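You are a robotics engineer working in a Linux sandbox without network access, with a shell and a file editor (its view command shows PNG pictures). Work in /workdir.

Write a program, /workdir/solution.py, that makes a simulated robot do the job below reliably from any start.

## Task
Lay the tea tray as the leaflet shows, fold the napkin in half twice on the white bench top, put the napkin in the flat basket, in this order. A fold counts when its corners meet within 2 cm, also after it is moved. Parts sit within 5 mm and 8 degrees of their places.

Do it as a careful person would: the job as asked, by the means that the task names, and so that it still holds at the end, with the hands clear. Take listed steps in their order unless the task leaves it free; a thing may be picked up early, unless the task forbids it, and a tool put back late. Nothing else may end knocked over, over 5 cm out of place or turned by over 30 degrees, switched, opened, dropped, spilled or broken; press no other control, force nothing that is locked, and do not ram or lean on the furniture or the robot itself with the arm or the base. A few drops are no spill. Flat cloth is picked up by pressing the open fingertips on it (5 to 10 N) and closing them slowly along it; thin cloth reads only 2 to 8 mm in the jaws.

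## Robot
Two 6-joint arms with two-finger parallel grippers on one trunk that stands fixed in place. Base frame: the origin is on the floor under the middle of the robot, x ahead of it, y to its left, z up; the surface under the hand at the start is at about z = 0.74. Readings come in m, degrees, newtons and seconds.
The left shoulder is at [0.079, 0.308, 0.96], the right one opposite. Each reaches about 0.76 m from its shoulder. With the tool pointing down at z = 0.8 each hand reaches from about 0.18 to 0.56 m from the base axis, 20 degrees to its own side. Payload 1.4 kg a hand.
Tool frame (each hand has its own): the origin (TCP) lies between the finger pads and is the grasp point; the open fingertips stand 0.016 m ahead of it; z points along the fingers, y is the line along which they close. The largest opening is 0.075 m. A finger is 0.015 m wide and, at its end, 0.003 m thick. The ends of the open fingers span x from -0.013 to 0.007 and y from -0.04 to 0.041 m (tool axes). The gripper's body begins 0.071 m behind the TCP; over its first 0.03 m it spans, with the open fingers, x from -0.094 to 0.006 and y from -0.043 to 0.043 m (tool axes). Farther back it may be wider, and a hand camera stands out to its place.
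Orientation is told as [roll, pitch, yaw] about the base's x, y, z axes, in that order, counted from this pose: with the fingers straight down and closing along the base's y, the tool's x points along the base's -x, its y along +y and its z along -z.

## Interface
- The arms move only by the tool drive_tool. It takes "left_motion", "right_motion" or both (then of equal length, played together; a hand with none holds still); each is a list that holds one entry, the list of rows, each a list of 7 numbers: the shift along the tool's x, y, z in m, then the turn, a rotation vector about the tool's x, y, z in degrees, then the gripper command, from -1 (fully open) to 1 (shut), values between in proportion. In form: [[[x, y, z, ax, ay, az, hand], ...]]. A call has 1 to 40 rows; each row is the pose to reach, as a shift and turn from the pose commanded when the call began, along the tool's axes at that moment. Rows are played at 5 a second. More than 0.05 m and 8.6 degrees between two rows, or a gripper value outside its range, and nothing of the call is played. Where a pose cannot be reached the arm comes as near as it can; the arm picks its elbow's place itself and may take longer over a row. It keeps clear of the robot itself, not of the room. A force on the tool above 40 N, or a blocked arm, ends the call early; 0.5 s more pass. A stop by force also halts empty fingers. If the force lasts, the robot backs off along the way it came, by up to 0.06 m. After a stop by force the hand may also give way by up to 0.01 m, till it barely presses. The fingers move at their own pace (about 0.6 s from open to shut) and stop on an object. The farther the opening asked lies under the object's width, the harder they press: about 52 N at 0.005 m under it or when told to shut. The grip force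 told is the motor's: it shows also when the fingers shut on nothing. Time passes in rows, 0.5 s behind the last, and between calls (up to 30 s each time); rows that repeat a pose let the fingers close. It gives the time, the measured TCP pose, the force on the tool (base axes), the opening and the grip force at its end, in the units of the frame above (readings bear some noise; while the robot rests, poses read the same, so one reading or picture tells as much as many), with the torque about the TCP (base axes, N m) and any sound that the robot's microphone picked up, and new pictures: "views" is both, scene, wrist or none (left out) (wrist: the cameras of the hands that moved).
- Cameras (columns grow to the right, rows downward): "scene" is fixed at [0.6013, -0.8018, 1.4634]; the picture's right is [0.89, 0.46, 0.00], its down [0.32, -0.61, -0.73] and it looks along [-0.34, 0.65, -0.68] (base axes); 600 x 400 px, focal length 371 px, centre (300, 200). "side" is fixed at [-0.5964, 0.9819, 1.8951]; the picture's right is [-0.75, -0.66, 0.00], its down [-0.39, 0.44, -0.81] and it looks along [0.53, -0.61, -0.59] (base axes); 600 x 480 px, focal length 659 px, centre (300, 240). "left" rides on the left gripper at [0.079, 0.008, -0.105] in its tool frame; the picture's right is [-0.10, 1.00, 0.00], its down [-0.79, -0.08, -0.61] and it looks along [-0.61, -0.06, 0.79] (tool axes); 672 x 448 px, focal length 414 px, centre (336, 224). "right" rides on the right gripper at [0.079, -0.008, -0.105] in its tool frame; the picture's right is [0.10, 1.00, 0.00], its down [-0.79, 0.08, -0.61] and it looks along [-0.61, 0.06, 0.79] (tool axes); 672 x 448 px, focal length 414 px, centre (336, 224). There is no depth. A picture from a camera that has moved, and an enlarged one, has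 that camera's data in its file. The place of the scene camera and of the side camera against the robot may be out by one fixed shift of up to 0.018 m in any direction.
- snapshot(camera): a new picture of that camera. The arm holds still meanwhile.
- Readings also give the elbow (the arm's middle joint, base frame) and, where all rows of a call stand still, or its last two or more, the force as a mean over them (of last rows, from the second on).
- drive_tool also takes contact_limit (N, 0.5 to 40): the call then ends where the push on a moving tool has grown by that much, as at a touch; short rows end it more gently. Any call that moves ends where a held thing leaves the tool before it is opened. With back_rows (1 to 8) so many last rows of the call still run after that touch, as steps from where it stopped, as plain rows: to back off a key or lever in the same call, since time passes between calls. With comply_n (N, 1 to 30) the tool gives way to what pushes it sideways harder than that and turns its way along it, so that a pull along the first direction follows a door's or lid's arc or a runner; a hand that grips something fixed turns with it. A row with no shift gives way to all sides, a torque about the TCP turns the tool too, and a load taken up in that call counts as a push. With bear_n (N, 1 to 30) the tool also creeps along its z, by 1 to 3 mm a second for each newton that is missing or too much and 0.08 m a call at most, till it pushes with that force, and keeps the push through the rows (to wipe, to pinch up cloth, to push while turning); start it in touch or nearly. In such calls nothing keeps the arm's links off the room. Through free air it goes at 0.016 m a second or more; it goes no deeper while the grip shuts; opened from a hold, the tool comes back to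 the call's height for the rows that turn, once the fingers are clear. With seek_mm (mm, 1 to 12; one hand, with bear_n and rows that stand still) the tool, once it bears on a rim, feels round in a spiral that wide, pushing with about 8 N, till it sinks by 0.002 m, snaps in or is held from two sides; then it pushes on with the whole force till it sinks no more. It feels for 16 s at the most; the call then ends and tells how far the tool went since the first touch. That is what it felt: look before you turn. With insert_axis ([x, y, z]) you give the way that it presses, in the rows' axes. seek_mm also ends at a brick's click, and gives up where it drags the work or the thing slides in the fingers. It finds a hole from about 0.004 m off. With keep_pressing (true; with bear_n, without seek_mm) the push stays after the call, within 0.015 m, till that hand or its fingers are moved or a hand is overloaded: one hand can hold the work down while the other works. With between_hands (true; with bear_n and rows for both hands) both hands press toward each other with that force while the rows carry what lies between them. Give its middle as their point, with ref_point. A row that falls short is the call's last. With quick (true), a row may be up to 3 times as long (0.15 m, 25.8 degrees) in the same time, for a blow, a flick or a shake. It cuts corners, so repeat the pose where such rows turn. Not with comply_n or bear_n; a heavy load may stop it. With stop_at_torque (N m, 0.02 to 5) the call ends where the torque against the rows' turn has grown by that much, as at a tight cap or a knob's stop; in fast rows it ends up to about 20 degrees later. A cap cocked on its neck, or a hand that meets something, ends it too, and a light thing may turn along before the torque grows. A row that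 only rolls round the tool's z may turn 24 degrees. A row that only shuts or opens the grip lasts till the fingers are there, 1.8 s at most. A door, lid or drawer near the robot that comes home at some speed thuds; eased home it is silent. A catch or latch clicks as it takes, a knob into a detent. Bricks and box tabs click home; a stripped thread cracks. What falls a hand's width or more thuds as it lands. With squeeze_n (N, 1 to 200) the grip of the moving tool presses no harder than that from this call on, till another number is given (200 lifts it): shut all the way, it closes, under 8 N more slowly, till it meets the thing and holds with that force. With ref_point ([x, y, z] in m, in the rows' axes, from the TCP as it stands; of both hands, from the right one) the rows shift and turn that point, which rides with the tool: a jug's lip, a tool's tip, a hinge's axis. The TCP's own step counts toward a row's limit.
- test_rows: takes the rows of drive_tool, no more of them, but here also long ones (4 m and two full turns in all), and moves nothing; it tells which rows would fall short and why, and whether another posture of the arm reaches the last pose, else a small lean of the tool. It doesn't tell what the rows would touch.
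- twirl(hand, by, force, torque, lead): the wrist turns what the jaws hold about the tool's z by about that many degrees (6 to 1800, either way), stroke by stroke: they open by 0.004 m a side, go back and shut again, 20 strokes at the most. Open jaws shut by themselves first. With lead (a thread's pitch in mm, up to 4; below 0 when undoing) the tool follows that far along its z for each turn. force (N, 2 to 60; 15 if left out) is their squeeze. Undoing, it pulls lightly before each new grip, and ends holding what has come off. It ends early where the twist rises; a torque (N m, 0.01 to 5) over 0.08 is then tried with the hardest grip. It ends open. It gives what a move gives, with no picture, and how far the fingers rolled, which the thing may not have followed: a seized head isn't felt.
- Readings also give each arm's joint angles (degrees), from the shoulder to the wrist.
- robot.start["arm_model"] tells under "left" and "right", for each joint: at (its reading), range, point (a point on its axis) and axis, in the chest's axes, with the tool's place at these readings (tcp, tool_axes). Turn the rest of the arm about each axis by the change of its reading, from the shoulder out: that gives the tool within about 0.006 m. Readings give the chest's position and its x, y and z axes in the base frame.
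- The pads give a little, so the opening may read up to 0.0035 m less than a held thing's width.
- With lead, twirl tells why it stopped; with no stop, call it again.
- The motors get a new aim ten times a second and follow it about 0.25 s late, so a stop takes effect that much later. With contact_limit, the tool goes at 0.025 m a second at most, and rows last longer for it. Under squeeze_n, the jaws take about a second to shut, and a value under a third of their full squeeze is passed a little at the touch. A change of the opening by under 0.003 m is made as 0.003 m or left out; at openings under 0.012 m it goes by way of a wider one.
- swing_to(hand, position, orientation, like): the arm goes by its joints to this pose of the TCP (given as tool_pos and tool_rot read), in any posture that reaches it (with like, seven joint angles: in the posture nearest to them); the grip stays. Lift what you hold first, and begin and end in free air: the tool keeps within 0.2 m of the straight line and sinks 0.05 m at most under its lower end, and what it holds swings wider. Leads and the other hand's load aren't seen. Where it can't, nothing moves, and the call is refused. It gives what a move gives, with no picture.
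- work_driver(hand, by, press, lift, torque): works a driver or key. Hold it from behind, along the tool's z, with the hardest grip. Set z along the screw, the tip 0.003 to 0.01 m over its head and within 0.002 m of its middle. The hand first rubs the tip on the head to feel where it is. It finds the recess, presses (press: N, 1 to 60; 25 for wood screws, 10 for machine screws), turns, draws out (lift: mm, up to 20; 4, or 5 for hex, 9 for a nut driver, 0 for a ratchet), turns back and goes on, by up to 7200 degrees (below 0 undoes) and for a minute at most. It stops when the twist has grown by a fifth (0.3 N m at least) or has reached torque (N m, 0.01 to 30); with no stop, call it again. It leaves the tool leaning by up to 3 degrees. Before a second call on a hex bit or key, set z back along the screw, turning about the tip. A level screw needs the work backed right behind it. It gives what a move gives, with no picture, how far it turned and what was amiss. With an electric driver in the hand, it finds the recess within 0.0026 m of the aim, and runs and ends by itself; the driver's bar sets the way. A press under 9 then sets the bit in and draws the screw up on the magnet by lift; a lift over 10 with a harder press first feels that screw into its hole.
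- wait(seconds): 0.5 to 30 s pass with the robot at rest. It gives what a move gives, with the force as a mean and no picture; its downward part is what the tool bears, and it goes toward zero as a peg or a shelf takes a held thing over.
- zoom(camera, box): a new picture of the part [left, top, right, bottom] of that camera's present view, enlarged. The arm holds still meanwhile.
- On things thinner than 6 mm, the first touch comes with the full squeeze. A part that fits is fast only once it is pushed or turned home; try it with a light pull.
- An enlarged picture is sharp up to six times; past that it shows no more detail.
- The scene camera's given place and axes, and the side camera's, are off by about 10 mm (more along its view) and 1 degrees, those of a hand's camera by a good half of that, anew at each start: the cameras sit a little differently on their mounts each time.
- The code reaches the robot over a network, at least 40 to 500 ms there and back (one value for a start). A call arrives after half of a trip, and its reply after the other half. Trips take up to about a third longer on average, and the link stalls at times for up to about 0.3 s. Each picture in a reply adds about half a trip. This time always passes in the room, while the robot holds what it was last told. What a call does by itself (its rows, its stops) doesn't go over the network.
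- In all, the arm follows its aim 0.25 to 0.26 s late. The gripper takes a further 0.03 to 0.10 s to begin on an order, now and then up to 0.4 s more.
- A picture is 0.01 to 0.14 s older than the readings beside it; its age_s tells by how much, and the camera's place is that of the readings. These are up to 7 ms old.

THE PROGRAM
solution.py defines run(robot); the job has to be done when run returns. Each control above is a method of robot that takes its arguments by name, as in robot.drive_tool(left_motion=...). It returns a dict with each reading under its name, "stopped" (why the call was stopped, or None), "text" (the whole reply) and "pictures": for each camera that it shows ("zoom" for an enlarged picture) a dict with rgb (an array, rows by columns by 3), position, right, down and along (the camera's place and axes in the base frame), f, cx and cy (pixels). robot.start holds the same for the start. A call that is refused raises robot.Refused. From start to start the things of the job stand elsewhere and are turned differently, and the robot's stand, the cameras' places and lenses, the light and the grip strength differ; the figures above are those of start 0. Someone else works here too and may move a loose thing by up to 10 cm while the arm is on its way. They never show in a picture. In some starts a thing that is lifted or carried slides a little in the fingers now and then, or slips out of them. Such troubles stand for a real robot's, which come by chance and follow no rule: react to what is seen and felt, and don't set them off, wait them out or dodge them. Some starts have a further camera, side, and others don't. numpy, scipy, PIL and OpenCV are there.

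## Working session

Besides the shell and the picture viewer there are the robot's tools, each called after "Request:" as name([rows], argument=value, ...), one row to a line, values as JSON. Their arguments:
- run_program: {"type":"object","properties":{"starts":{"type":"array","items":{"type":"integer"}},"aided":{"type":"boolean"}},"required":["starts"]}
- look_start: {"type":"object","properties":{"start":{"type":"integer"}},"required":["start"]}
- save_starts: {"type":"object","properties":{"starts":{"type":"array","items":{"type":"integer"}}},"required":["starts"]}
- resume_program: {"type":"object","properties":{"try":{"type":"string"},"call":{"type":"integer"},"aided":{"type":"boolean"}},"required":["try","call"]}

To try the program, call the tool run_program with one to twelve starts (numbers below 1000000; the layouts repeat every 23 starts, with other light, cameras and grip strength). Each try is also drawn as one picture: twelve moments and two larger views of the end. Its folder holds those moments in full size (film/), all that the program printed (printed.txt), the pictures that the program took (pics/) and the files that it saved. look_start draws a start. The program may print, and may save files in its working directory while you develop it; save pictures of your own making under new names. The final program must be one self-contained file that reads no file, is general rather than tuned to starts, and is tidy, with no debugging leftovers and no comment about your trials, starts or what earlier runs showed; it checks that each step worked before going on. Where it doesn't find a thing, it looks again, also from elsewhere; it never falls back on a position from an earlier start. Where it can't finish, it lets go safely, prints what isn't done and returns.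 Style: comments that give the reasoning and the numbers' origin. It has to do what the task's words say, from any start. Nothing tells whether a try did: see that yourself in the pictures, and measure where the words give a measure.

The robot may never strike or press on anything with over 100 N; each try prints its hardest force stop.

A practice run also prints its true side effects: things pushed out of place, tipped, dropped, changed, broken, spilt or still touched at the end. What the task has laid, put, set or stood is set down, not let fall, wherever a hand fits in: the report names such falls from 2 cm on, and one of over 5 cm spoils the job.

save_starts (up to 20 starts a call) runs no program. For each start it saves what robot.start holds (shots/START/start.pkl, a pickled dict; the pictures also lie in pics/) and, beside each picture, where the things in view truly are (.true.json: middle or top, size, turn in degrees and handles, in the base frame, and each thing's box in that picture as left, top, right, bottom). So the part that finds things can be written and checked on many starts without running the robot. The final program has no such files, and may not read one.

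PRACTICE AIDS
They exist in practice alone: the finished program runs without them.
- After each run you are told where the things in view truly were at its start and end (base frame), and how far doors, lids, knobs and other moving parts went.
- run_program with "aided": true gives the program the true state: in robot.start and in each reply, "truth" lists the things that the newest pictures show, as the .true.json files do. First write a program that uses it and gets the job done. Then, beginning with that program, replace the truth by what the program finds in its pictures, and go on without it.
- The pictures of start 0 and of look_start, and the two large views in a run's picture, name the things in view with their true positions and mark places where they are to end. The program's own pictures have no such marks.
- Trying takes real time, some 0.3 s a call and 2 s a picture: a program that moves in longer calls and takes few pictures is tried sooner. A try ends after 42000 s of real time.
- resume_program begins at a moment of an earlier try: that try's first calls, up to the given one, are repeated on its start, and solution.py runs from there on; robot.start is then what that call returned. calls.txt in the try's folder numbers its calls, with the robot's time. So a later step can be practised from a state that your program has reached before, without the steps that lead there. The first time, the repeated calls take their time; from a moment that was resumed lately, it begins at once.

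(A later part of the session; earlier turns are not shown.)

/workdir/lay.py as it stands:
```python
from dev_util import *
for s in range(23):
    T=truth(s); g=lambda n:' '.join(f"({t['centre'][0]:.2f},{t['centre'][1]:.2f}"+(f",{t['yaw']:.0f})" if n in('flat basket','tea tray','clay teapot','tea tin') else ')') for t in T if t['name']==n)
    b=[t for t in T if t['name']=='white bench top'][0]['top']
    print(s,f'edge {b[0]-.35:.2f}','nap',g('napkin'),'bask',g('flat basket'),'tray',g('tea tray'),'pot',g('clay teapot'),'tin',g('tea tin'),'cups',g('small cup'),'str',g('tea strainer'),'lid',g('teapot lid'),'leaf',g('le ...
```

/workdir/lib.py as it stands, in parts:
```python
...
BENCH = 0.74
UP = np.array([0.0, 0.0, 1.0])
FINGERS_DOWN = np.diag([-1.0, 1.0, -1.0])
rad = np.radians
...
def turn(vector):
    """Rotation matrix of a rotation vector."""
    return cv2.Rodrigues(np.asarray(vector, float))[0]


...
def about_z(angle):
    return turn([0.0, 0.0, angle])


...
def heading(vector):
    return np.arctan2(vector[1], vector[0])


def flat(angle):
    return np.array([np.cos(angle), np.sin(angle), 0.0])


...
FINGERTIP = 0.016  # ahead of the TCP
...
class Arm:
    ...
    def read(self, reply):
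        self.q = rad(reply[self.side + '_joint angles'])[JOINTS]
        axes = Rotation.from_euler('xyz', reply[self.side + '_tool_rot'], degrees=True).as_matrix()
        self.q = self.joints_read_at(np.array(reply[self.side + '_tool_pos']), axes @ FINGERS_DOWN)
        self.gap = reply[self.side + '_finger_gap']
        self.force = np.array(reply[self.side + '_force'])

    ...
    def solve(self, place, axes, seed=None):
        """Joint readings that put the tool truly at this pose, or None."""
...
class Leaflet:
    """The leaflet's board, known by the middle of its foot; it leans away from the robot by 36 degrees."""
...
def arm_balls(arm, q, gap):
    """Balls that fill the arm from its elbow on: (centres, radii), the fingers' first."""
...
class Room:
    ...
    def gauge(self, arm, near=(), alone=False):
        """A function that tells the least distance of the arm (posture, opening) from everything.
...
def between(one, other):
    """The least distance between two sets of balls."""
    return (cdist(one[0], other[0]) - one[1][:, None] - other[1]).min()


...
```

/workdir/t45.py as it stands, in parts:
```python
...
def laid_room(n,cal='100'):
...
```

```bash
cd /workdir && cat t45.py | head -40; cat t44.py | head -40; cat mk.sh build.sh tr.sh; cat exp/devlog.py; python3 lay.py | head -30
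```

```text
import sys,os,time; from fake import *
exec(open('solution.py').read().replace("open('trace.txt','w',buffering=1)","None")); trace=lambda *a:None
def laid_room(n,cal='100'):
    st=load(n); T=truth(n)
    class B: pass
    B.arms=B.left,B.right=Arm(st,'left'),Arm(st,'right'); B.other=lambda a: B.arms[a is B.left]
    for a in B.arms:
        o,sh,m,r=map(np.array,CALS[cal][a.side]); a.offset,a.shift,a.mount,a.mount_axes=o,sh,m,turn(r)
    room=Room(B); room.unknown=0; room.leaflet=Leaflet([.72,0,BENCH],0.,1.); N={t['name']:t for t in T}
    room.tray,room.basket=(K(*N[k]['centre'][:2],rad(N[k]['yaw'])) for K,k in((Tray,'tea tray'),(Basket,'flat basket')))
    for kind,xy in((TEAPOT,(-.045,.035)),(TIN,(.075,.05)),(CUP,(-.075,-.058)),(CUP,(0,-.058)),(CUP,(.075,-.058))):
        room.parts.append(Part(kind,at_height(room.tray.place+room.tray.axes@[*xy,0],TRAY_FLOOR),room.tray.axes))
    return room,np.array(N['napkin']['own_corners'])
if __name__=='__main__':
  for n in map(int,sys.argv[1].split(',')):
    room,C=laid_room(n); c=C.mean(0); print(n,c.round(2))
    for al in (40,50,60,75) if c[1]<.02 else (-40,-50,-60,-75):
      print(' al',al,' y',(c[1]+np.arange(.08,-.1,-.02)).round(2))
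      for x in (.45,.425,.40):
        s=''
        for y in c[1]+np.arange(.08,-.1,-.02):
            m,a=np.array([x,y,BENCH]),rad(al)
            if free_room(room,m,a,np.array([.08,.152]),min(.235,c[0]-.16))<.005: s+='    #  '; continue
            s+='   '+'.2'[all(plan(room,[end_mark(m,a,i)],.056,.045,112) for i in(.015,.04))]+''.join('.+-'[d*bool(plan(room,[lay_marks(m,a,d)[i] for i in(-1,0)]+[(at_height(c,BENCH+.001),0.,(0,))],.122,0.))] for d in(1,-1))+' '
        print('  ',x,s)
# dry run of the napkin experiment with a kinematic stand-in
import sys,os,time; from fake import *
src=open('solution.py').read().replace("open('trace.txt','w',buffering=1)","None")
G={}; exec(src,G); verbose=len(sys.argv)>2
class FB(G['Body']):
    def __init__(s,r): s.left,s.right=s.arms=G['Arm'](r.start,'left'),G['Arm'](r.start,'right'); s.n=0; s.worst=1
    def play(s,tracks,gaps=None,pushes=None,**o):
        n=len(next(iter(tracks.values()))); s.n+=n+3
        for a,t in tracks.items():
            rows=np.array(a.rows(t,np.broadcast_to((gaps or {}).get(a,a.jaws),n),np.broadcast_to((pushes or {}).get(a,0.),n))[0]); prev=np.zeros(7)
            for r in rows:
                if np.linalg.norm(r[:3]-prev[:3])>.05 or np.linalg.norm(turn_of(turn(rad(r[3:6]))@turn(rad(prev[3:6])).T))>rad(8.6): import traceback; print('BIGROW',[f.name+":"+str(f.lineno) for f in traceback.extract_stack()[1:-1]]); break
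                prev=r
        for i in range(n):
            for a,t in tracks.items(): a.q=a.goal=np.array(t[i])
            (c,r),(c2,r2)=(G['arm_balls'](a,a.q,.02) for a in s.arms); v=(cdist(c,c2)-r[:,None]-r2).min(); s.worst=min(s.worst,v)
            if v<0 and i==n-1: import traceback; print("CLASH",round(v,3),[f.name+":"+str(f.lineno) for f in traceback.extract_stack()[1:-1]])
        for a in tracks:
            a.force=np.array([0,0,np.ravel((pushes or {}).get(a,0.))[-1]])
            if gaps and a in gaps: a.jaws=np.ravel(gaps[a])[-1]; a.gap=max(a.jaws,.003)
        return True
    def look(s,arm): return arm.pose()
    def renew_aim(s,arm): pass
    def settle(s,*a,**k): pass
    def take(s,r): return r
S={}
def trace(*a):
    if a[0]=='FIRST': S['first']=a[1],rad(a[2]),a[3]
    if a[0]=='SECOND': S['H']=a[1]; S['sign']=1 if a[4]=='left' else -1; S['H']=a[1]+[.135,0,0]
    if verbose or a[0] in('FIRST','SECOND','THIRD','skip','GAVE UP') or 'Traceback' in str(a[0]): print(*a,end=' | ')
G['Body']=FB; G['trace']=trace; G['shot']=lambda *a:None; G['save_room']=lambda r,room: print(' rows',room.body.n,'arms apart',round(room.body.worst,3))
nap0=G['nap']
def fake_nap(robot,label=''):
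    C=nap0(robot,'').copy()
    if os.environ.get('STRIP') and S.setdefault('n',[0]).append(0) is None and len(S['n'])>2: return np.array([.451,C[:,1].mean(),BENCH])+np.outer([1,-1,-1,1],[0,.152,0])
    if 'H' in S: C=np.tile(S['H']+[0,.075*S['sign'],0],(4,1))
    elif 'first' in S: m,ang,d=S['first']; C=m-.074*d*flat(ang)+np.outer([1,-1,-1,1],flat(ang+np.pi/2))*.152
    return C
G['nap']=fake_nap
for n in (sys.argv[1].split(',')):
#!/bin/sh
cd /workdir; cat src/*.py exp/devlog.py exp/cals.py exp/nap.py "$@" > solution.py
#!/bin/bash
cd /workdir
if [ -z "$1" ]; then cat src/*.py > solution.py; else cat src/*.py exp/devlog.py "$@" > solution.py; fi
cat src/*.py > lib.py
python3 -c "import ast;ast.parse(open('solution.py').read())"; date
#!/bin/bash
# tr.sh RUN [grep -v pattern]
for d in /workdir/runs/$1_start*; do echo == ${d##*start}; grep -v -e "'inset'" -e 'NAP start' ${2:+-e "$2"} $d/trace.txt | sed -E 's/NAP //; s/open [0-9.]+ //; s/, /,/g; s/roll //g; s/^[0-9]+    moved/   m/; s/; the commanded.*//; s/ z \[[0-4],[0-4],[0-4],[0-4]\]//' | cut -c1-130; done
import pickle, time
class Logged:
    """dev only: records every call"""
    def __init__(s,robot):
        s.__dict__.update(r=robot,start=robot.start,Refused=robot.Refused,log=[],tag='',last=robot.start,truth={})
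    def __getattr__(s,n):
        f=getattr(s.r,n)
        def call(**k):
            r=f(**k)
            if 'clock' in r: s.last=r
            rec={a:b for a,b in r.items() if a!='pictures'}
            rec['pictures']={c:dict({a:b for a,b in p.items() if a!='rgb'},png=cv2.imencode('.png',np.asarray(p['rgb']))[1]) for c,p in r.get('pictures',{}).items()}
            s.log.append(dict(n=len(s.log)+1,call=n,args=k,tag=s.tag,r=rec))
            return r
        return call
    def extra(s): return [l for l in s.last['text'].split('\n') if not l.startswith(('left_','right_','chest','clock','left joints','right joints'))]
    def save(s,**k): pickle.dump(dict(start=s.start,log=s.log,**k),open('log.pkl','wb'))
LOG=[None]
def trace(*a):
    r=LOG[0]; print(len(r.log) if r else '',*[np.array2string(x,precision=3,suppress_small=True,separator=',').replace(' ','') if isinstance(x,np.ndarray) else x for x in a],file=TRACE)
    if r and a[0] in('HOP',): r.tag=a[1]
import sys,io
TRACE=open('trace.txt','w',buffering=1)

def save_room(robot,room):
    robot.save(cal={a.side:(a.offset,a.shift,a.mount,a.mount_axes) for a in room.body.arms},marks=[t and (*t.place[:2],t.yaw) for t in (room.tray,room.basket)])
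0 edge 0.18 nap (0.38,-0.15) bask (0.28,-0.45,-91) tray (0.31,0.22,-93) pot (0.52,0.07,4) tin (0.43,0.40,87) cups (0.58,0.26) (0.44,-0.38) (0.61,-0.47) str (0.56,-0.35) lid (0.44,-0.49) leaf (0.74,-0.14)
1 edge 0.23 nap (0.43,-0.05) bask (0.34,-0.38,-94) tray (0.34,0.30,-93) pot (0.59,0.21,25) tin (0.51,0.38,99) cups (0.63,0.38) (0.63,-0.23) (0.55,-0.38) str (0.59,-0.47) lid (0.52,-0.26) leaf 
2 edge 0.23 nap (0.45,0.05) bask (0.35,-0.28,-99) tray (0.37,0.39,-87) pot (0.58,0.32,0) tin (0.76,0.35,-31) cups (0.65,0.53) (0.68,-0.34) (0.64,-0.24) str (0.55,-0.17) lid (0.55,-0.35) leaf 
3 edge 0.18 nap (0.38,-0.05) bask (0.35,-0.37,13) tray (0.31,0.28,-87) pot (0.52,0.17,-8) tin (0.48,0.43,-46) cups (0.51,0.33) (0.60,-0.55) (0.59,-0.18) str (0.60,-0.00) lid (0.54,-0.46) leaf 
4 edge 0.18 nap (0.33,-0.09) bask (0.29,-0.39,-91) tray (0.31,0.24,-96) pot (0.56,0.14,1) tin (0.50,0.36,23) cups (0.71,0.19) (0.55,-0.42) (0.61,-0.18) str (0.61,-0.34) lid (0.45,-0.33) leaf 
5 edge 0.23 nap (0.43,-0.05) bask (0.35,-0.35,-102) tray (0.36,0.26,-90) pot (0.58,0.17,-7) tin (0.54,0.40,117) cups (0.67,0.32) (0.63,-0.22) (0.56,-0.44) str (0.52,-0.24) lid (0.67,-0.52) leaf 
6 edge 0.18 nap (0.36,0.10) bask (0.35,-0.20,-102) tray (0.32,0.47,88) pot (0.54,0.41,-46) tin (0.48,0.54,74) cups (0.60,0.26) (0.62,-0.14) (0.46,-0.38) str (0.55,-0.41) lid (0.59,0.01) leaf (0.76,0.16)
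7 edge 0.18 nap (0.35,-0.15) bask (0.29,-0.42,-90) tray (0.28,0.22,-83) pot (0.58,0.09,3) tin (0.55,0.27,26) cups (0.46,0.21) (0.45,-0.65) (0.61,-0.32) str (0.56,-0.52) lid (0.54,-0.43) leaf 
8 edge 0.18 nap (0.38,-0.00) bask (0.30,-0.32,-93) tray (0.32,0.42,-77) pot (0.54,0.25,10) tin (0.62,0.45,-54) cups (0.30,0.23) (0.51,-0.21) (0.51,-0.43) str (0.60,-0.33) lid (0.50,-0.30) leaf 
9 edge 0.18 nap (0.38,-0.15) bask (0.31,-0.43,-92) tray (0.35,0.13,-180) pot (0.57,0.18,82) tin (0.48,0.33,-168) cups (0.58,0.00) (0.54,-0.55) (0.57,-0.63) str (0.59,-0.14) lid (0.60,-0.31) leaf 
10 edge 0.18 nap (0.38,-0.00) bask (0.29,-0.31,-86) tray (0.30,0.35,-91) pot (0.53,0.23,-14) tin (0.71,0.34,104) cups (0.48,0.46) (0.55,-0.20) (0.66,-0.27) str (0.46,-0.19) lid (0.57,-0.46) leaf 
11 edge 0.18 nap (0.38,-0.00) bask (0.28,-0.29,-91) tray (0.37,0.49,86) pot (0.55,0.25,-9) tin (0.59,0.38,-148) cups (0.62,0.48) (0.70,-0.27) (0.55,-0.36) str (0.55,-0.45) lid (0.46,-0.28) leaf 
12 edge 0.18 nap (0.37,-0.11) bask (0.29,-0.39,-85) tray (0.36,0.24,-81) pot (0.57,0.17,180) tin (0.60,0.43,-125) cups (0.55,0.33) (0.58,-0.35) (0.66,-0.44) str (0.52,-0.47) lid (0.56,-0.26) leaf 
13 edge 0.18 nap (0.37,-0.01) bask (0.29,-0.30,-89) tray (0.28,0.33,-90) pot (0.50,0.22,4) tin (0.53,0.44,-97) cups (0.55,0.37) (0.69,-0.43) (0.52,-0.35) str (0.57,-0.15) lid (0.46,-0.49) leaf 
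14 edge 0.18 nap (0.36,-0.05) bask (0.33,-0.33,-83) tray (0.33,0.25,-98) pot (0.53,0.19,-96) tin (0.61,0.33,-168) cups (0.39,0.49) (0.51,-0.36) (0.46,-0.53) str (0.67,-0.36) lid (0.58,-0.12) leaf 
15 edge 0.23 nap (0.48,0.04) bask (0.35,-0.22,-84) tray (0.35,0.37,-93) pot (0.55,0.28,-7) tin (0.65,0.47,126) cups (0.35,0.56) (0.55,-0.23) (0.61,-0.38) str (0.50,-0.41) lid (0.67,-0.18) leaf 
16 edge 0.18 nap (0.38,-0.05) bask (0.29,-0.36,-91) tray (0.30,0.24,-93) pot (0.50,0.23,-14) tin (0.49,0.48,78) cups (0.47,0.40) (0.51,-0.26) (0.58,-0.18) str (0.47,-0.39) lid (0.58,-0.35) leaf (0.77,-0.05)
17 edge 0.23 nap (0.39,-0.15) bask (0.36,-0.46,-91) tray (0.34,0.16,-89) pot (0.54,0.09,-6) tin (0.57,0.23,167) cups (0.62,0.36) (0.56,-0.38) (0.58,-0.54) str (0.63,-0.14) lid (0.71,-0.37) leaf 
18 edge 0.23 nap (0.42,-0.16) bask (0.38,-0.43,-98) tray (0.35,0.15,-85) pot (0.59,0.19,-22) tin (0.36,0.34,1) cups (0.66,0.34) (0.58,-0.38) (0.68,-0.41) str (0.57,-0.48) lid (0.72,-0.57) leaf 
19 edge 0.23 nap (0.45,-0.06) bask (0.34,-0.34,-84) tray (0.36,0.28,-90) pot (0.56,0.19,3) tin (0.76,0.27,-118) cups (0.49,0.48) (0.54,-0.30) (0.53,-0.40) str (0.71,-0.32) lid (0.74,-0.41) leaf 
20 edge 0.18 nap (0.46,-0.14) bask (0.32,-0.44,-91) tray (0.32,0.15,-95) pot (0.53,0.16,176) tin (0.44,0.32,-13) cups (0.61,0.33) (0.58,-0.32) (0.48,-0.53) str (0.48,-0.41) lid (0.58,-0.59) leaf 
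21 edge 0.23 nap (0.41,-0.05) bask (0.37,-0.32,-92) tray (0.37,0.24,-90) pot (0.57,0.18,1) tin (0.38,0.45,-75) cups (0.55,0.37) (0.63,-0.20) (0.59,-0.47) str (0.58,-0.32) lid (0.37,-0.52) leaf (0.75,0.06)
22 edge 0.18 nap (0.41,-0.11) bask (0.29,-0.40,-84) tray (0.31,0.20,-90) pot (0.56,0.14,9) tin (0.47,0.29,65) cups (0.67,0.26) (0.66,-0.37) (0.53,-0.43) str (0.58,-0.28) lid (0.64,-0.53) leaf 
```

```bash
cd /workdir && cat > exp/grip.py <<'EOF'
class Grip(namedtuple('Grip', 'arm tips way lean tilt spin')):
    """way: compass direction; lean: fingers toward way; tilt: fingers to the left of it; spin about the fingers, +-90 deg closes along way"""
    @property
    def axes(self):
        return about_z(self.way) @ turn([0, -self.lean, 0]) @ turn([self.tilt, 0, 0]) @ FINGERS_DOWN @ about_z(self.spin)
    @property
    def upper(self):
        return about_z(self.way) @ turn([0, -self.lean, 0])[:, 0]
    def shifted(self, by):
        return self._replace(tips=self.tips + by)
    def posture(self, seed=None):
        axes = self.axes
        return self.arm.solve(self.tips - FINGERTIP * axes[:, 2], axes, seed)
EOF
cat > t53.py <<'EOF'
exec(open('t45.py').read().split("if __name__")[0]); exec(open('exp/grip.py').read())
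room,C=laid_room(8); room.parts=[]; room.tray=room.basket=None; room.leaflet=Leaflet([.72,0,BENCH],0.,1.)
G={a:room.gauge(a,alone=True) for a in room.body.arms}
def ok(g,gap=0.):
    q=g.posture()
    return q is not None and q[2]>rad(36) and abs(q[5])<rad(113) and G[g.arm](q,gap)>.002
def tube(a,c,u,v):
    """best flip angle"""
    w=heading(v); s=np.sign(np.cross(u,v)[2]); best=0
    P=lambda along,z: c+along*u-.054*v+z*UP
    for sp in (1,-1):
        g=Grip(a,P(-.132,.02),w,rad(48),0,sp*np.pi/2)
        if g.axes[:,0]@u>0: break
    for lean,t0 in product((48,),(0,12,-12)):
        g=Grip(a,P(-.132,.016),w,rad(lean),rad(t0),sp*np.pi/2)
        if not(ok(g,.04) and ok(g.shifted(.045*UP))): continue
        for flip in (180,160,140,120):
            if flip>best and any(ok(Grip(a,P(.125,.025),w,rad(l),rad(t1),sp*rad(90-flip))) for l in (48,60) for t1 in (-t0,-t0+15,-t0-15)): best=flip; break
    return best
def hem(a,c,u,v):
    w=heading(u); best=None
    for sp in (1,-1):
      for tilt in (0,12,-12,24,-24,36,-36):
        g=Grip(a,c-.132*u+.056*v+.016*UP,w,rad(42),rad(tilt),sp*np.pi/2)
        if not(ok(g,.045) and ok(g.shifted(-.06*v),.045)): continue
        for lean in (-30,-15,0,15,30):
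            if best is not None and lean>=best: break
            if ok(g._replace(tips=c+.135*u+.056*v+.012*UP,lean=rad(lean))): best=lean; break
    return best
L,R=room.body.arms
name,A,Bm,hand,ths=[('R tube near/right, start left/near',R,L,1,(-90,-60,-30,0)),('L tube near/left, start right/near',L,R,-1,(90,60,30,0))][int(sys.argv[1])]
print(name); ys=np.arange(.08,-.19,-.04)
for th in ths:
    u=flat(rad(th)); v=hand*np.cross(UP,u); print('th',th,'y',ys.round(2))
    for x in np.arange(.54,.37,-.03):
        print(' %.2f'%x,*['%3d/%-3s'%(tube(A,np.array([x,y,BENCH]),u,v),hem(Bm,np.array([x,y,BENCH]),u,v)) for y in ys])
EOF
(timeout 550 python3 t53.py 0 > /tmp/a0.txt &  timeout 550 python3 t53.py 1 > /tmp/a1.txt; wait); sed 's/None/ - /g' /tmp/a0.txt /tmp/a1.txt
```

```text
R tube near/right, start left/near
th -90 y [ 0.08  0.04  0.   -0.04 -0.08 -0.12 -0.16]
 0.54   0/15  180/30  180/ -  180/ -  180/ -  180/ -  180/ - 
 0.51   0/15  180/15  180/30  180/ -  180/ -  180/ -  180/ - 
 0.48 160/0   180/15  180/30  180/30  180/ -  180/ -  180/ - 
 0.45 160/0   180/0   180/15  180/30  180/30  180/ -  180/ - 
 0.42 160/-15 180/0   180/15  180/15  180/30  180/ -  180/ - 
 0.39 160/-15 160/0   180/0   160/15  180/30  180/30  180/ - 
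th -60 y [ 0.08  0.04  0.   -0.04 -0.08 -0.12 -0.16]
 0.54 180/30  180/ -  180/ -  180/ -  180/ -  180/ -  180/ - 
 0.51 180/30  180/30  180/ -  180/ -  180/ -  180/ -  180/ - 
 0.48 180/15  180/30  180/30  180/ -  180/ -  180/ -  180/ - 
 0.45 180/15  180/15  180/30  180/30  180/ -  180/ -  180/ - 
 0.42 180/15  180/15  180/30  180/30  180/ -  180/ -  180/ - 
 0.39   0/15    0/15    0/15    0/30    0/30    0/ -    0/ - 
th -30 y [ 0.08  0.04  0.   -0.04 -0.08 -0.12 -0.16]
 0.54 180/ -  180/ -  180/ -  180/ -  180/ -  180/ -    0/ - 
 0.51 180/30  180/ -  180/ -  180/ -  180/ -  180/ -  180/ - 
 0.48 180/30  180/30  180/ -  180/ -  180/ -  180/ -    0/ - 
 0.45 180/15  180/30  180/30  180/30  180/ -  180/ -    0/ - 
 0.42 180/15  180/15  180/30  180/30  180/30    0/ -    0/ - 
 0.39   0/15    0/15    0/15    0/30    0/30    0/30    0/ - 
th 0 y [ 0.08  0.04  0.   -0.04 -0.08 -0.12 -0.16]
 0.54   0/30    0/30    0/30    0/ -    0/ -    0/ -    0/ - 
 0.51   0/30    0/30    0/30    0/30    0/30    0/ -    0/ - 
 0.48   0/15    0/15    0/15    0/30    0/30    0/30    0/ - 
 0.45   0/15    0/15    0/15    0/15    0/15    0/30    0/30 
 0.42   0/0     0/0     0/15    0/15    0/15    0/30    0/30 
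 0.39   0/ -    0/ -    0/ -    0/ -    0/ -    0/ -    0/ - 
L tube near/left, start right/near
th 90 y [ 0.08  0.04  0.   -0.04 -0.08 -0.12 -0.16]
 0.54 180/ -  180/ -  180/30  180/30    0/15    0/0     0/0  
 0.51 180/ -  180/ -  180/30  180/15    0/0     0/0     0/-15
 0.48 180/ -  180/30  180/15  180/15    0/0     0/-15   0/-30
 0.45 180/30  180/15  180/15  180/0   160/-15   0/-15   0/-30
 0.42 180/30  180/15  180/0   180/0   160/-15   0/-30   0/-30
 0.39 180/15  180/15  180/0   160/-15 160/-15   0/-30   0/-30
th 60 y [ 0.08  0.04  0.   -0.04 -0.08 -0.12 -0.16]
 0.54 180/ -  180/ -  180/ -  180/30  180/30  180/30  180/15 
 0.51 180/ -  180/ -  180/ -  180/30  180/30  180/15  180/15 
 0.48 180/ -  180/ -  180/30  180/30  180/15  180/15  180/0  
 0.45 180/ -  180/30  180/30  180/15  180/15  180/0   180/0  
 0.42 180/30  180/30  180/15  180/15  180/0   180/0   180/0  
 0.39   0/30    0/30    0/15    0/15    0/15    0/0     0/0  
th 30 y [ 0.08  0.04  0.   -0.04 -0.08 -0.12 -0.16]
 0.54 180/ -  180/ -  180/ -  180/ -  180/ -  180/30  180/30 
 0.51 180/ -  180/ -  180/ -  180/30  180/30  180/30  180/15 
 0.48 180/ -  180/ -  180/30  180/30  180/30  180/15  180/15 
 0.45 180/ -  180/30  180/30  180/30  180/15  180/15  180/15 
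 0.42 180/30  180/30  180/30  180/15  180/15  180/15  180/15 
 0.39   0/30    0/30    0/15    0/15    0/15    0/15    0/15 
th 0 y [ 0.08  0.04  0.   -0.04 -0.08 -0.12 -0.16]
 0.54   0/ -    0/30    0/30    0/30    0/30    0/30    0/30 
 0.51   0/30    0/30    0/30    0/15    0/15    0/15    0/15 
 0.48   0/30    0/15    0/15    0/15    0/15    0/15    0/15 
 0.45   0/15    0/15    0/15    0/0     0/15    0/15    0/15 
 0.42   0/15    0/15    0/0     0/0     0/0     0/0   120/15 
 0.39   0/ -    0/ -    0/ -    0/ -    0/ -    0/ -    0/ - 
```

```bash
cd /workdir && grep -h -E "slid \[|GRIP|held|PACKET" runs/030_start*/trace.txt | cut -c1-150 | head -50; grep -n "TRAY_RIM\|BASKET_RIM\|TRAY_HALF =\|BASKET_HALF =" src/3*.py | head; cat seq.py
```

```text
66 GRIP hem 1.8 crease 3.9 top [7.,-16.,-1.] bottom [34.,-13.,-29.]
63 GRIP hem 1.6 crease 1.6 top [1.,-14.,-0.] bottom [13.,-20.,-29.]
83 GRIP hem 2.7 crease 2.0 top [16.,-0.,14.] bottom [17.,-13.,14.]
86 slid [-5.,-1.,0.]
89 slid [-7.,-1.,0.]
90 held [16,-37,0] [52,-5,16] [56,-17,16] max 60 top 35 open 0.29 [307.,-82.,741.]
95 PACKET [16,-37,0] [7,-21,24] [22,-18,13] max 40 top 26 open 0.31 [307.,-82.,741.]
65 GRIP hem 1.8 crease 1.8 top [7.,-2.,-2.] bottom [29.,-16.,-26.]
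85 GRIP hem 2.1 crease 1.4 top [32.,-0.,43.] bottom [34.,-9.,36.]
88 slid [14.,-3.,0.]
91 slid [-5.,-1.,0.]
92 held [11,-26,0] [49,-9,26] [57,-16,22] max 63 top 32 open 0.30 [344.,-103.,741.]
97 PACKET [12,-26,0] [35,-30,10] [55,-36,1] max 65 top 20 open 0.32 [344.,-103.,741.]
78 GRIP hem 1.8 crease 0.5 top [4.,-16.,-2.] bottom [27.,-24.,-30.]
98 GRIP hem 2.2 crease 1.8 top [1.,0.,20.] bottom [6.,-21.,0.]
101 slid [13.,-2.,0.]
104 slid [0.,0.,0.]
105 held [12,-23,0] [35,10,29] [49,-9,11] max 51 top 44 open 0.27 [324.,-152.,741.]
110 PACKET [12,-22,0] [-6,-5,15] [29,-4,22] max 36 top 42 open 0.28 [324.,-151.,741.]
src/35_calibrate.py:15:TRAY_FLOOR, TRAY_RIM = BENCH + 0.008, BENCH + 0.016
src/35_calibrate.py:16:TRAY_HALF = np.array([0.12, 0.10])
src/35_calibrate.py:17:BASKET_HALF, BASKET_FLOOR, BASKET_RIM = 0.0955, BENCH + 0.004, BENCH + 0.028
src/35_calibrate.py:204:        points[:, 2] = BASKET_RIM - BENCH - 0.004 * (outward @ seen.place > BASKET_HALF)
import sys
from dev_util import *
# seq.py cols scale tag run:start,...  all pictures of a tag ; optional slice a:b
cols=int(sys.argv[1]); sc=float(sys.argv[2]); ims=[];lab=[]
for spec in sys.argv[3:]:
    run,starts,tag,*sl=spec.split('/')
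    for s in starts.split(','):
        L=loadlog(f'{run}_start{s}'); es=[e for e in L['log'] if e['r'].get('pictures') and e['tag']==tag]
        if sl: es=[es[int(i)] for i in sl[0].split(',') if -len(es)<=int(i)<len(es)]
        for e in es:
            im=pic(e)['rgb']
            if e['args'].get('camera') in('left','right'): im=im[::-1,::-1]
            ims.append(cv2.resize(im,(int(672*sc),int(448*sc)),interpolation=cv2.INTER_AREA)); lab.append(f"{s} {e['n']} {e['args'].get('camera','')[:1]}")
sheet(ims,cols,'v/a.png',lab)
```

```bash
cd /workdir && cat > t54.py <<'EOF'
exec(open('t45.py').read().split("if __name__")[0]); exec(open('exp/grip.py').read())
room,C=laid_room(8); room.parts=[]; room.tray=room.basket=None; room.leaflet=Leaflet([.72,0,BENCH],0.,1.)
G={a:room.gauge(a,alone=True) for a in room.body.arms}
L,R=room.body.arms
def ev(g,gap=0.):
    q=g.posture()
    if q is None: return None,'IK'
    why='elb' if q[2]<rad(36) else 'j6' if abs(q[5])>rad(113) else 'hit' if G[g.arm](q,gap)<.002 else ''
    return arm_balls(g.arm,q,gap),why
def seq(A,B,c,u,hand,ia,la,ta,ta2,lb,tb,le):
    v=hand*np.cross(UP,u); P=lambda a,b,z: c+a*u+b*v+z*UP
    sa=next(s for s in(1,-1) if Grip(A,c,heading(v),rad(la),0,s*np.pi/2).axes[:,0]@u>0)
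    sb=next(s for s in(1,-1) if Grip(B,c,heading(u),0,0,s*np.pi/2).axes[:,0]@v<0)
    a=lambda p,psi:Grip(A,p,heading(v),rad(la),hand*rad(ta+(ta2-ta)*psi/180),sa*rad(90-psi))
    b=lambda p,l:Grip(B,p,heading(u),rad(l),hand*rad(tb),sb*np.pi/2)
    out=[]; g=a(P(-.152+ia,-.064,.002),0); out.append(ev(g.shifted(.02*g.upper),.04)[1] or '.'); out.append(ev(g)[1] or '.')
    def both(x,y,gap=0.):
        (bx,wx),(by,wy)=ev(x),ev(y,gap); out.append(('A'+wx if wx else '')+('B'+wy if wy else '') or '%d'%(between(bx,by)*1e3))
    a1=a(P(-.152+ia,-.055,.055),0)
    for uu,vv in((-.165,-.05),(-.13,-.025),(-.13,.056)):
        g=b(P(uu,vv,.003),lb); both(a1,g.shifted(.025*g.upper),.05)
    out.append('|')
    for s,z,psi in[(.275,.055,15),(.235,.085,50),(.19,.10,75),(.13,.095,105),(.085,.065,135),(.05,.035,160),(.025,.022,180)]:
        d=(ia-.022)*np.array([np.cos(rad(psi)),-np.sin(rad(psi))])
        both(a(P(.152-s+d[0],-.06,z+(d[1] if psi<120 else 0)),psi),b(P(.152-s,.056,z),np.clip(90-psi,le,lb)))
    return ' '.join(out)
for c,th in(((.46,-.02),90),((.46,-.11),65)):
  print(c,th)
  for ia,ta,ta2,tb,le in product((.035,),(10,25),(-10,10),(15,30,42),(10,)):
    print(ia,ta,ta2,tb,le,':',seq(L,R,np.array([*c,BENCH]),flat(rad(th)),-1,ia,55,ta,ta2,55,tb,le))
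EOF
python3 t54.py
```

```text
(0.46, -0.02) 90
0.035 10 -10 15 10 : . . 14 7 44 | 43 20 0 6 Belb BIK AIKBIK
0.035 10 -10 30 10 : . . 13 1 19 | 16 0 -17 -4 0 3 AIK
0.035 10 -10 42 10 : . . 2 -7 12 | 0 -1 -11 -13 -19 -19 AIK
0.035 10 10 15 10 : . . 14 7 44 | 46 29 6 17 Belb BIK BIK
0.035 10 10 30 10 : . . 13 1 19 | 18 7 -8 6 9 9 11
0.035 10 10 42 10 : . . 2 -7 12 | 2 2 -8 -4 -12 -12 -11
0.035 25 -10 15 10 : . . 15 16 57 | 64 37 7 11 Belb BIK AIKBIK
0.035 25 -10 30 10 : . . 15 8 31 | 35 13 -7 1 2 3 AIK
0.035 25 -10 42 10 : . . 14 1 21 | 13 6 -7 -8 -19 -20 AIK
0.035 25 10 15 10 : . . 15 16 57 | 66 45 16 23 Belb BIK BIK
0.035 25 10 30 10 : . . 15 8 31 | 36 20 1 11 12 10 11
0.035 25 10 42 10 : . . 14 1 21 | 14 11 -1 0 -9 -11 -11
(0.46, -0.11) 65
0.035 10 -10 15 10 : . hit 14 7 44 | 43 20 0 6 22 30 33
0.035 10 -10 30 10 : . hit BIK 1 19 | 16 0 -17 -4 0 3 4
0.035 10 -10 42 10 : . hit BIK BIK 12 | 0 -1 -11 -13 -19 -19 -19
0.035 10 10 15 10 : . hit 14 7 44 | 46 29 7 17 33 38 43
0.035 10 10 30 10 : . hit BIK 1 19 | 18 7 -8 6 9 9 11
0.035 10 10 42 10 : . hit BIK BIK 12 | 2 2 -8 -4 -12 -12 -11
0.035 25 -10 15 10 : . . 15 16 57 | 64 37 7 11 25 31 33
0.035 25 -10 30 10 : . . BIK 8 31 | 35 13 -7 1 2 3 4
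0.035 25 -10 42 10 : . . BIK BIK 21 | 13 6 -7 -8 -19 -20 -19
0.035 25 10 15 10 : . . 15 16 57 | 66 45 16 23 36 39 43
0.035 25 10 30 10 : . . BIK 8 31 | 36 20 1 11 12 10 11
0.035 25 10 42 10 : . . BIK BIK 21 | 14 11 -1 0 -9 -11 -11
```

```bash
cd /workdir && grep -H " F1 " runs/030_start*/trace.txt | sed 's/runs.030_start//; s/.trace.txt//' | cut -c1-120; cat t49.py; cat t48.py
```

```text
0:20 F1 near [-2.,-9.] far [-3.,1.] len 303 [0.378,-0.149,0.74] 90
100:19 F1 near [-6.,-6.] far [-10.,-34.] len 299 [0.369,-0.006,0.74] 92
102:20 F1 near [-4.,-5.] far [-4.,0.] len 302 [0.381,0.009,0.74] 91
103:20 F1 near [-2.,-6.] far [-3.,-1.] len 303 [0.379,-0.003,0.74] 89
108:20 F1 near [-0.,-8.] far [-2.,4.] len 303 [0.376,-0.068,0.74] 93
11:20 F1 near [-2.,-7.] far [-3.,-1.] len 303 [0.381,-0.,0.74] 91
111:19 F1 near [-4.,-5.] far [-4.,1.] len 302 [0.379,-0.032,0.74] 89
15:19 F1 near [-23.,-24.] far [-6.,-1.] len 282 [0.368,0.06,0.74] 86
19:19 F1 near [-3.,-3.] far [-4.,3.] len 303 [0.38,-0.03,0.74] 91
2:19 F1 near [-3.,-3.] far [-5.,1.] len 303 [0.38,0.01,0.74] 91
21:20 F1 near [-4.,-3.] far [-5.,3.] len 303 [0.378,-0.05,0.74] 90
8:19 F1 near [-19.,-74.] far [-8.,-5.] len 284 [0.353,0.011,0.74] 79
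import pickle,sys,numpy as np
np.set_printoptions(linewidth=200,precision=0,suppress=True)
for d in sys.argv[1:]:
    run,s,a,b=d.split('/')
    L=pickle.load(open('runs/%s_start%s/log.pkl'%(run,s),'rb'))['log']; print(d); k=None
    for e in L[int(a)-1:int(b)]:
        t=[t for t in e['r'].get('truth',[]) if t['name']=='napkin']; r=e['r']
        if t and e['call']=='drive_tool':
            C=np.array(t[0]['own_corners'])*1e3-[0,0,740]
            print(e['n'],len((e['args'].get('left_motion') or e['args'].get('right_motion'))[0]),*[c.round().astype(int).tolist() for c in C],'top %d'%(t[0]['top_z']*1e3-740),'g %.1f %.1f'%(r['left_finger_gap']*1e3,r['right_finger_gap']*1e3),np.array(r['left_tool_pos'])*1e3,np.array(r['right_tool_pos'])*1e3,'F %.0f %.0f'%(r['left_force'][2],r['right_force'][2]),r['stopped'] or '')
import pickle,glob,sys,numpy as np
for d in sorted(glob.glob('runs/02[789]_start*'))if len(sys.argv)<2 else sorted(glob.glob('runs/%s_start*'%sys.argv[1])):
    L=pickle.load(open(d+'/log.pkl','rb'))['log']; rows=[]
    for e in L:
        t=[t for t in e['r'].get('truth',[]) if t['name']=='napkin']
        if t and e['call']=='drive_tool': rows.append((e,t[0],np.array(t[0]['own_corners'])*1e3))
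    k=next((i for i,(e,t,C) in enumerate(rows) if t['top_z']>.86),None)
    if k is None or k+1>=len(rows): continue
    C0=rows[0][2]
    # pinched: how far each corner has come along the napkin's own x
    ax=(C0[3]+C0[2]-C0[0]-C0[1]); ax/=np.linalg.norm(ax); P=(rows[k-1][2]-C0)@ax
    H=rows[k][2]; out=d[5:].replace('_start',' ').ljust(8)+'in L %d %d R %d %d'%(P[0],-P[3],P[1],-P[2])+' top %d'%(rows[k-1][1]['top_z']*1e3-740)
    v=H[0]+H[3]-H[1]-H[2]; v[2]=0; v/=np.linalg.norm(v); u=np.cross(v,[0,0,1])
    out+=' | hang dz %d %d  flare %d %d  lat %d %d z %d'%(H[0,2]-H[3,2],H[1,2]-H[2,2],(H[3]-H[0])@u,(H[2]-H[1])@u,(H[3]-H[0])@v,(H[2]-H[1])@v,H[:,2].min()-740)
    H=rows[k+1][2]; out+=' | laid %d %d lat %d'%((H[3]-H[0])@u,(H[2]-H[1])@u,(H[3]-H[0])@v)
    print(out)
```

```bash
cd /workdir && python3 t48.py '0[23][0789]' 2>&1 | grep -v "^020" | cut -c1-125
```

```text
027 0   in L 24 25 R 21 20 top 31 | hang dz -5 0  flare 11 3  lat -4 -2 z 14 | laid 18 4 lat 2
027 103 in L 27 21 R 18 24 top 27 | hang dz -5 5  flare 13 31  lat -5 -7 z 16 | laid 10 12 lat -7
027 104 in L 25 24 R 19 27 top 30 | hang dz -7 -7  flare 3 5  lat -7 -6 z 15 | laid -2 0 lat -7
027 108 in L 23 24 R 27 20 top 30 | hang dz -4 -4  flare 7 13  lat -8 -5 z 14 | laid 0 1 lat -5
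027 111 in L 28 21 R 19 24 top 27 | hang dz -6 -8  flare 0 12  lat -5 -5 z 11 | laid -1 0 lat -6
027 18  in L 22 25 R 19 23 top 27 | hang dz 2 1  flare 2 11  lat -6 -3 z 4 | laid 8 4 lat -2
027 21  in L 24 26 R 21 22 top 29 | hang dz 1 -8  flare -1 21  lat -6 -5 z 16 | laid 0 1 lat -5
028 100 in L 27 23 R 16 27 top 27 | hang dz -11 3  flare 21 6  lat -2 -1 z 13 | laid -7 5 lat -2
028 102 in L 27 23 R 23 20 top 29 | hang dz -10 3  flare 31 3  lat -4 -2 z 12 | laid -1 7 lat -3
028 103 in L 27 22 R 17 25 top 27 | hang dz -7 -5  flare 8 10  lat -8 -5 z 10 | laid 0 1 lat -4
028 104 in L 25 24 R 18 26 top 28 | hang dz -6 -4  flare 6 7  lat -6 -4 z 10 | laid 0 0 lat -6
028 106 in L 23 26 R 18 25 top 26 | hang dz -4 -4  flare 25 10  lat -4 -4 z 14 | laid 0 4 lat -2
028 108 in L 24 24 R 26 20 top 29 | hang dz -4 -4  flare 10 15  lat -5 -5 z 13 | laid 27 1 lat -7
028 11  in L 26 24 R 25 18 top 27 | hang dz -15 3  flare 31 0  lat -3 0 z 12 | laid -9 5 lat -3
028 111 in L 27 21 R 18 24 top 26 | hang dz -3 -7  flare 14 12  lat -9 -7 z 15 | laid -2 0 lat -9
028 112 in L 27 23 R 16 26 top 25 | hang dz -4 -5  flare 11 10  lat -4 -3 z 14 | laid -3 0 lat -3
028 19  in L 24 24 R 20 23 top 26 | hang dz -3 -6  flare 20 12  lat -7 -6 z 13 | laid 0 1 lat -4
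028 21  in L 23 26 R 22 23 top 29 | hang dz 0 -8  flare 5 11  lat -8 -6 z 17 | laid 1 2 lat -5
028 8   in L 30 22 R 43 38 top 29 | hang dz -7 -18  flare 26 8  lat -7 -33 z 19 | laid 19 4 lat -8
029 0   in L 23 25 R 24 23 top 31 | hang dz -11 0  flare 29 13  lat -3 0 z 17 | laid 0 6 lat -3
029 100 in L 29 20 R 17 26 top 27 | hang dz -6 3  flare 12 10  lat -7 -3 z 18 | laid 3 7 lat -3
029 102 in L 28 22 R 23 20 top 29 | hang dz -8 2  flare 6 3  lat -5 -3 z 17 | laid 1 8 lat -3
029 103 in L 28 22 R 17 25 top 26 | hang dz -7 3  flare 18 2  lat -4 -1 z 13 | laid 24 8 lat -8
029 108 in L 24 24 R 24 20 top 29 | hang dz -9 3  flare 0 8  lat -4 -3 z 14 | laid -2 8 lat -4
029 11  in L 26 24 R 23 20 top 26 | hang dz -8 3  flare 11 3  lat -3 -2 z 14 | laid 2 6 lat -4
029 111 in L 27 21 R 22 23 top 29 | hang dz -8 2  flare 25 1  lat -4 -1 z 16 | laid 1 8 lat -4
029 19  in L 25 23 R 24 34 top 25 | hang dz -6 -10  flare 1 24  lat -8 -15 z 19 | laid 10 22 lat -4
029 2   in L 53 33 R 21 20 top 26 | hang dz -1 1  flare 45 4  lat -25 -11 z 18 | laid 28 5 lat -22
029 21  in L 24 25 R 20 23 top 28 | hang dz -6 3  flare 37 8  lat -5 -1 z 15 | laid 3 9 lat -5
029 6   in L 58 30 R 20 22 top 28 | hang dz 7 -1  flare 18 14  lat -23 -14 z 22 | laid 23 9 lat -14
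029 8   in L 27 22 R 14 26 top 27 | hang dz -6 3  flare 5 10  lat -4 -1 z 17 | laid 1 9 lat -3
030 0   in L 23 24 R 21 24 top 30 | hang dz -11 2  flare 9 8  lat -3 0 z 17 | laid 0 9 lat -2
030 100 in L 28 20 R 17 26 top 26 | hang dz -7 3  flare 26 6  lat -5 -2 z 13 | laid 34 6 lat -6
030 102 in L 25 22 R 23 20 top 28 | hang dz -7 2  flare 8 2  lat -4 -2 z 15 | laid 1 4 lat -4
030 103 in L 29 21 R 19 23 top 28 | hang dz -6 3  flare 3 0  lat -7 0 z 12 | laid 2 7 lat -2
030 108 in L 25 24 R 27 19 top 29 | hang dz -9 2  flare 6 4  lat -5 -3 z 16 | laid -4 8 lat -2
030 11  in L 27 24 R 24 20 top 26 | hang dz -5 3  flare 5 4  lat -3 -2 z 13 | laid 1 7 lat -2
030 111 in L 27 21 R 21 23 top 27 | hang dz -8 2  flare 8 4  lat -5 -2 z 13 | laid 0 5 lat -5
030 15  in L 28 24 R 19 25 top 24 | hang dz 0 -15  flare 17 44  lat -13 -16 z 18 | laid 2 24 lat -5
030 19  in L 24 25 R 20 22 top 25 | hang dz -5 2  flare 30 9  lat -3 0 z 14 | laid -1 3 lat -5
030 2   in L 27 24 R 21 24 top 26 | hang dz -6 0  flare 10 18  lat -5 0 z 17 | laid 0 3 lat -4
030 21  in L 24 26 R 21 24 top 29 | hang dz -8 2  flare 22 5  lat -4 -1 z 15 | laid -3 3 lat -4
030 8   in L 28 21 R 15 30 top 27 | hang dz -1 -8  flare 9 24  lat -9 -10 z 19 | laid 3 70 lat -7
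```

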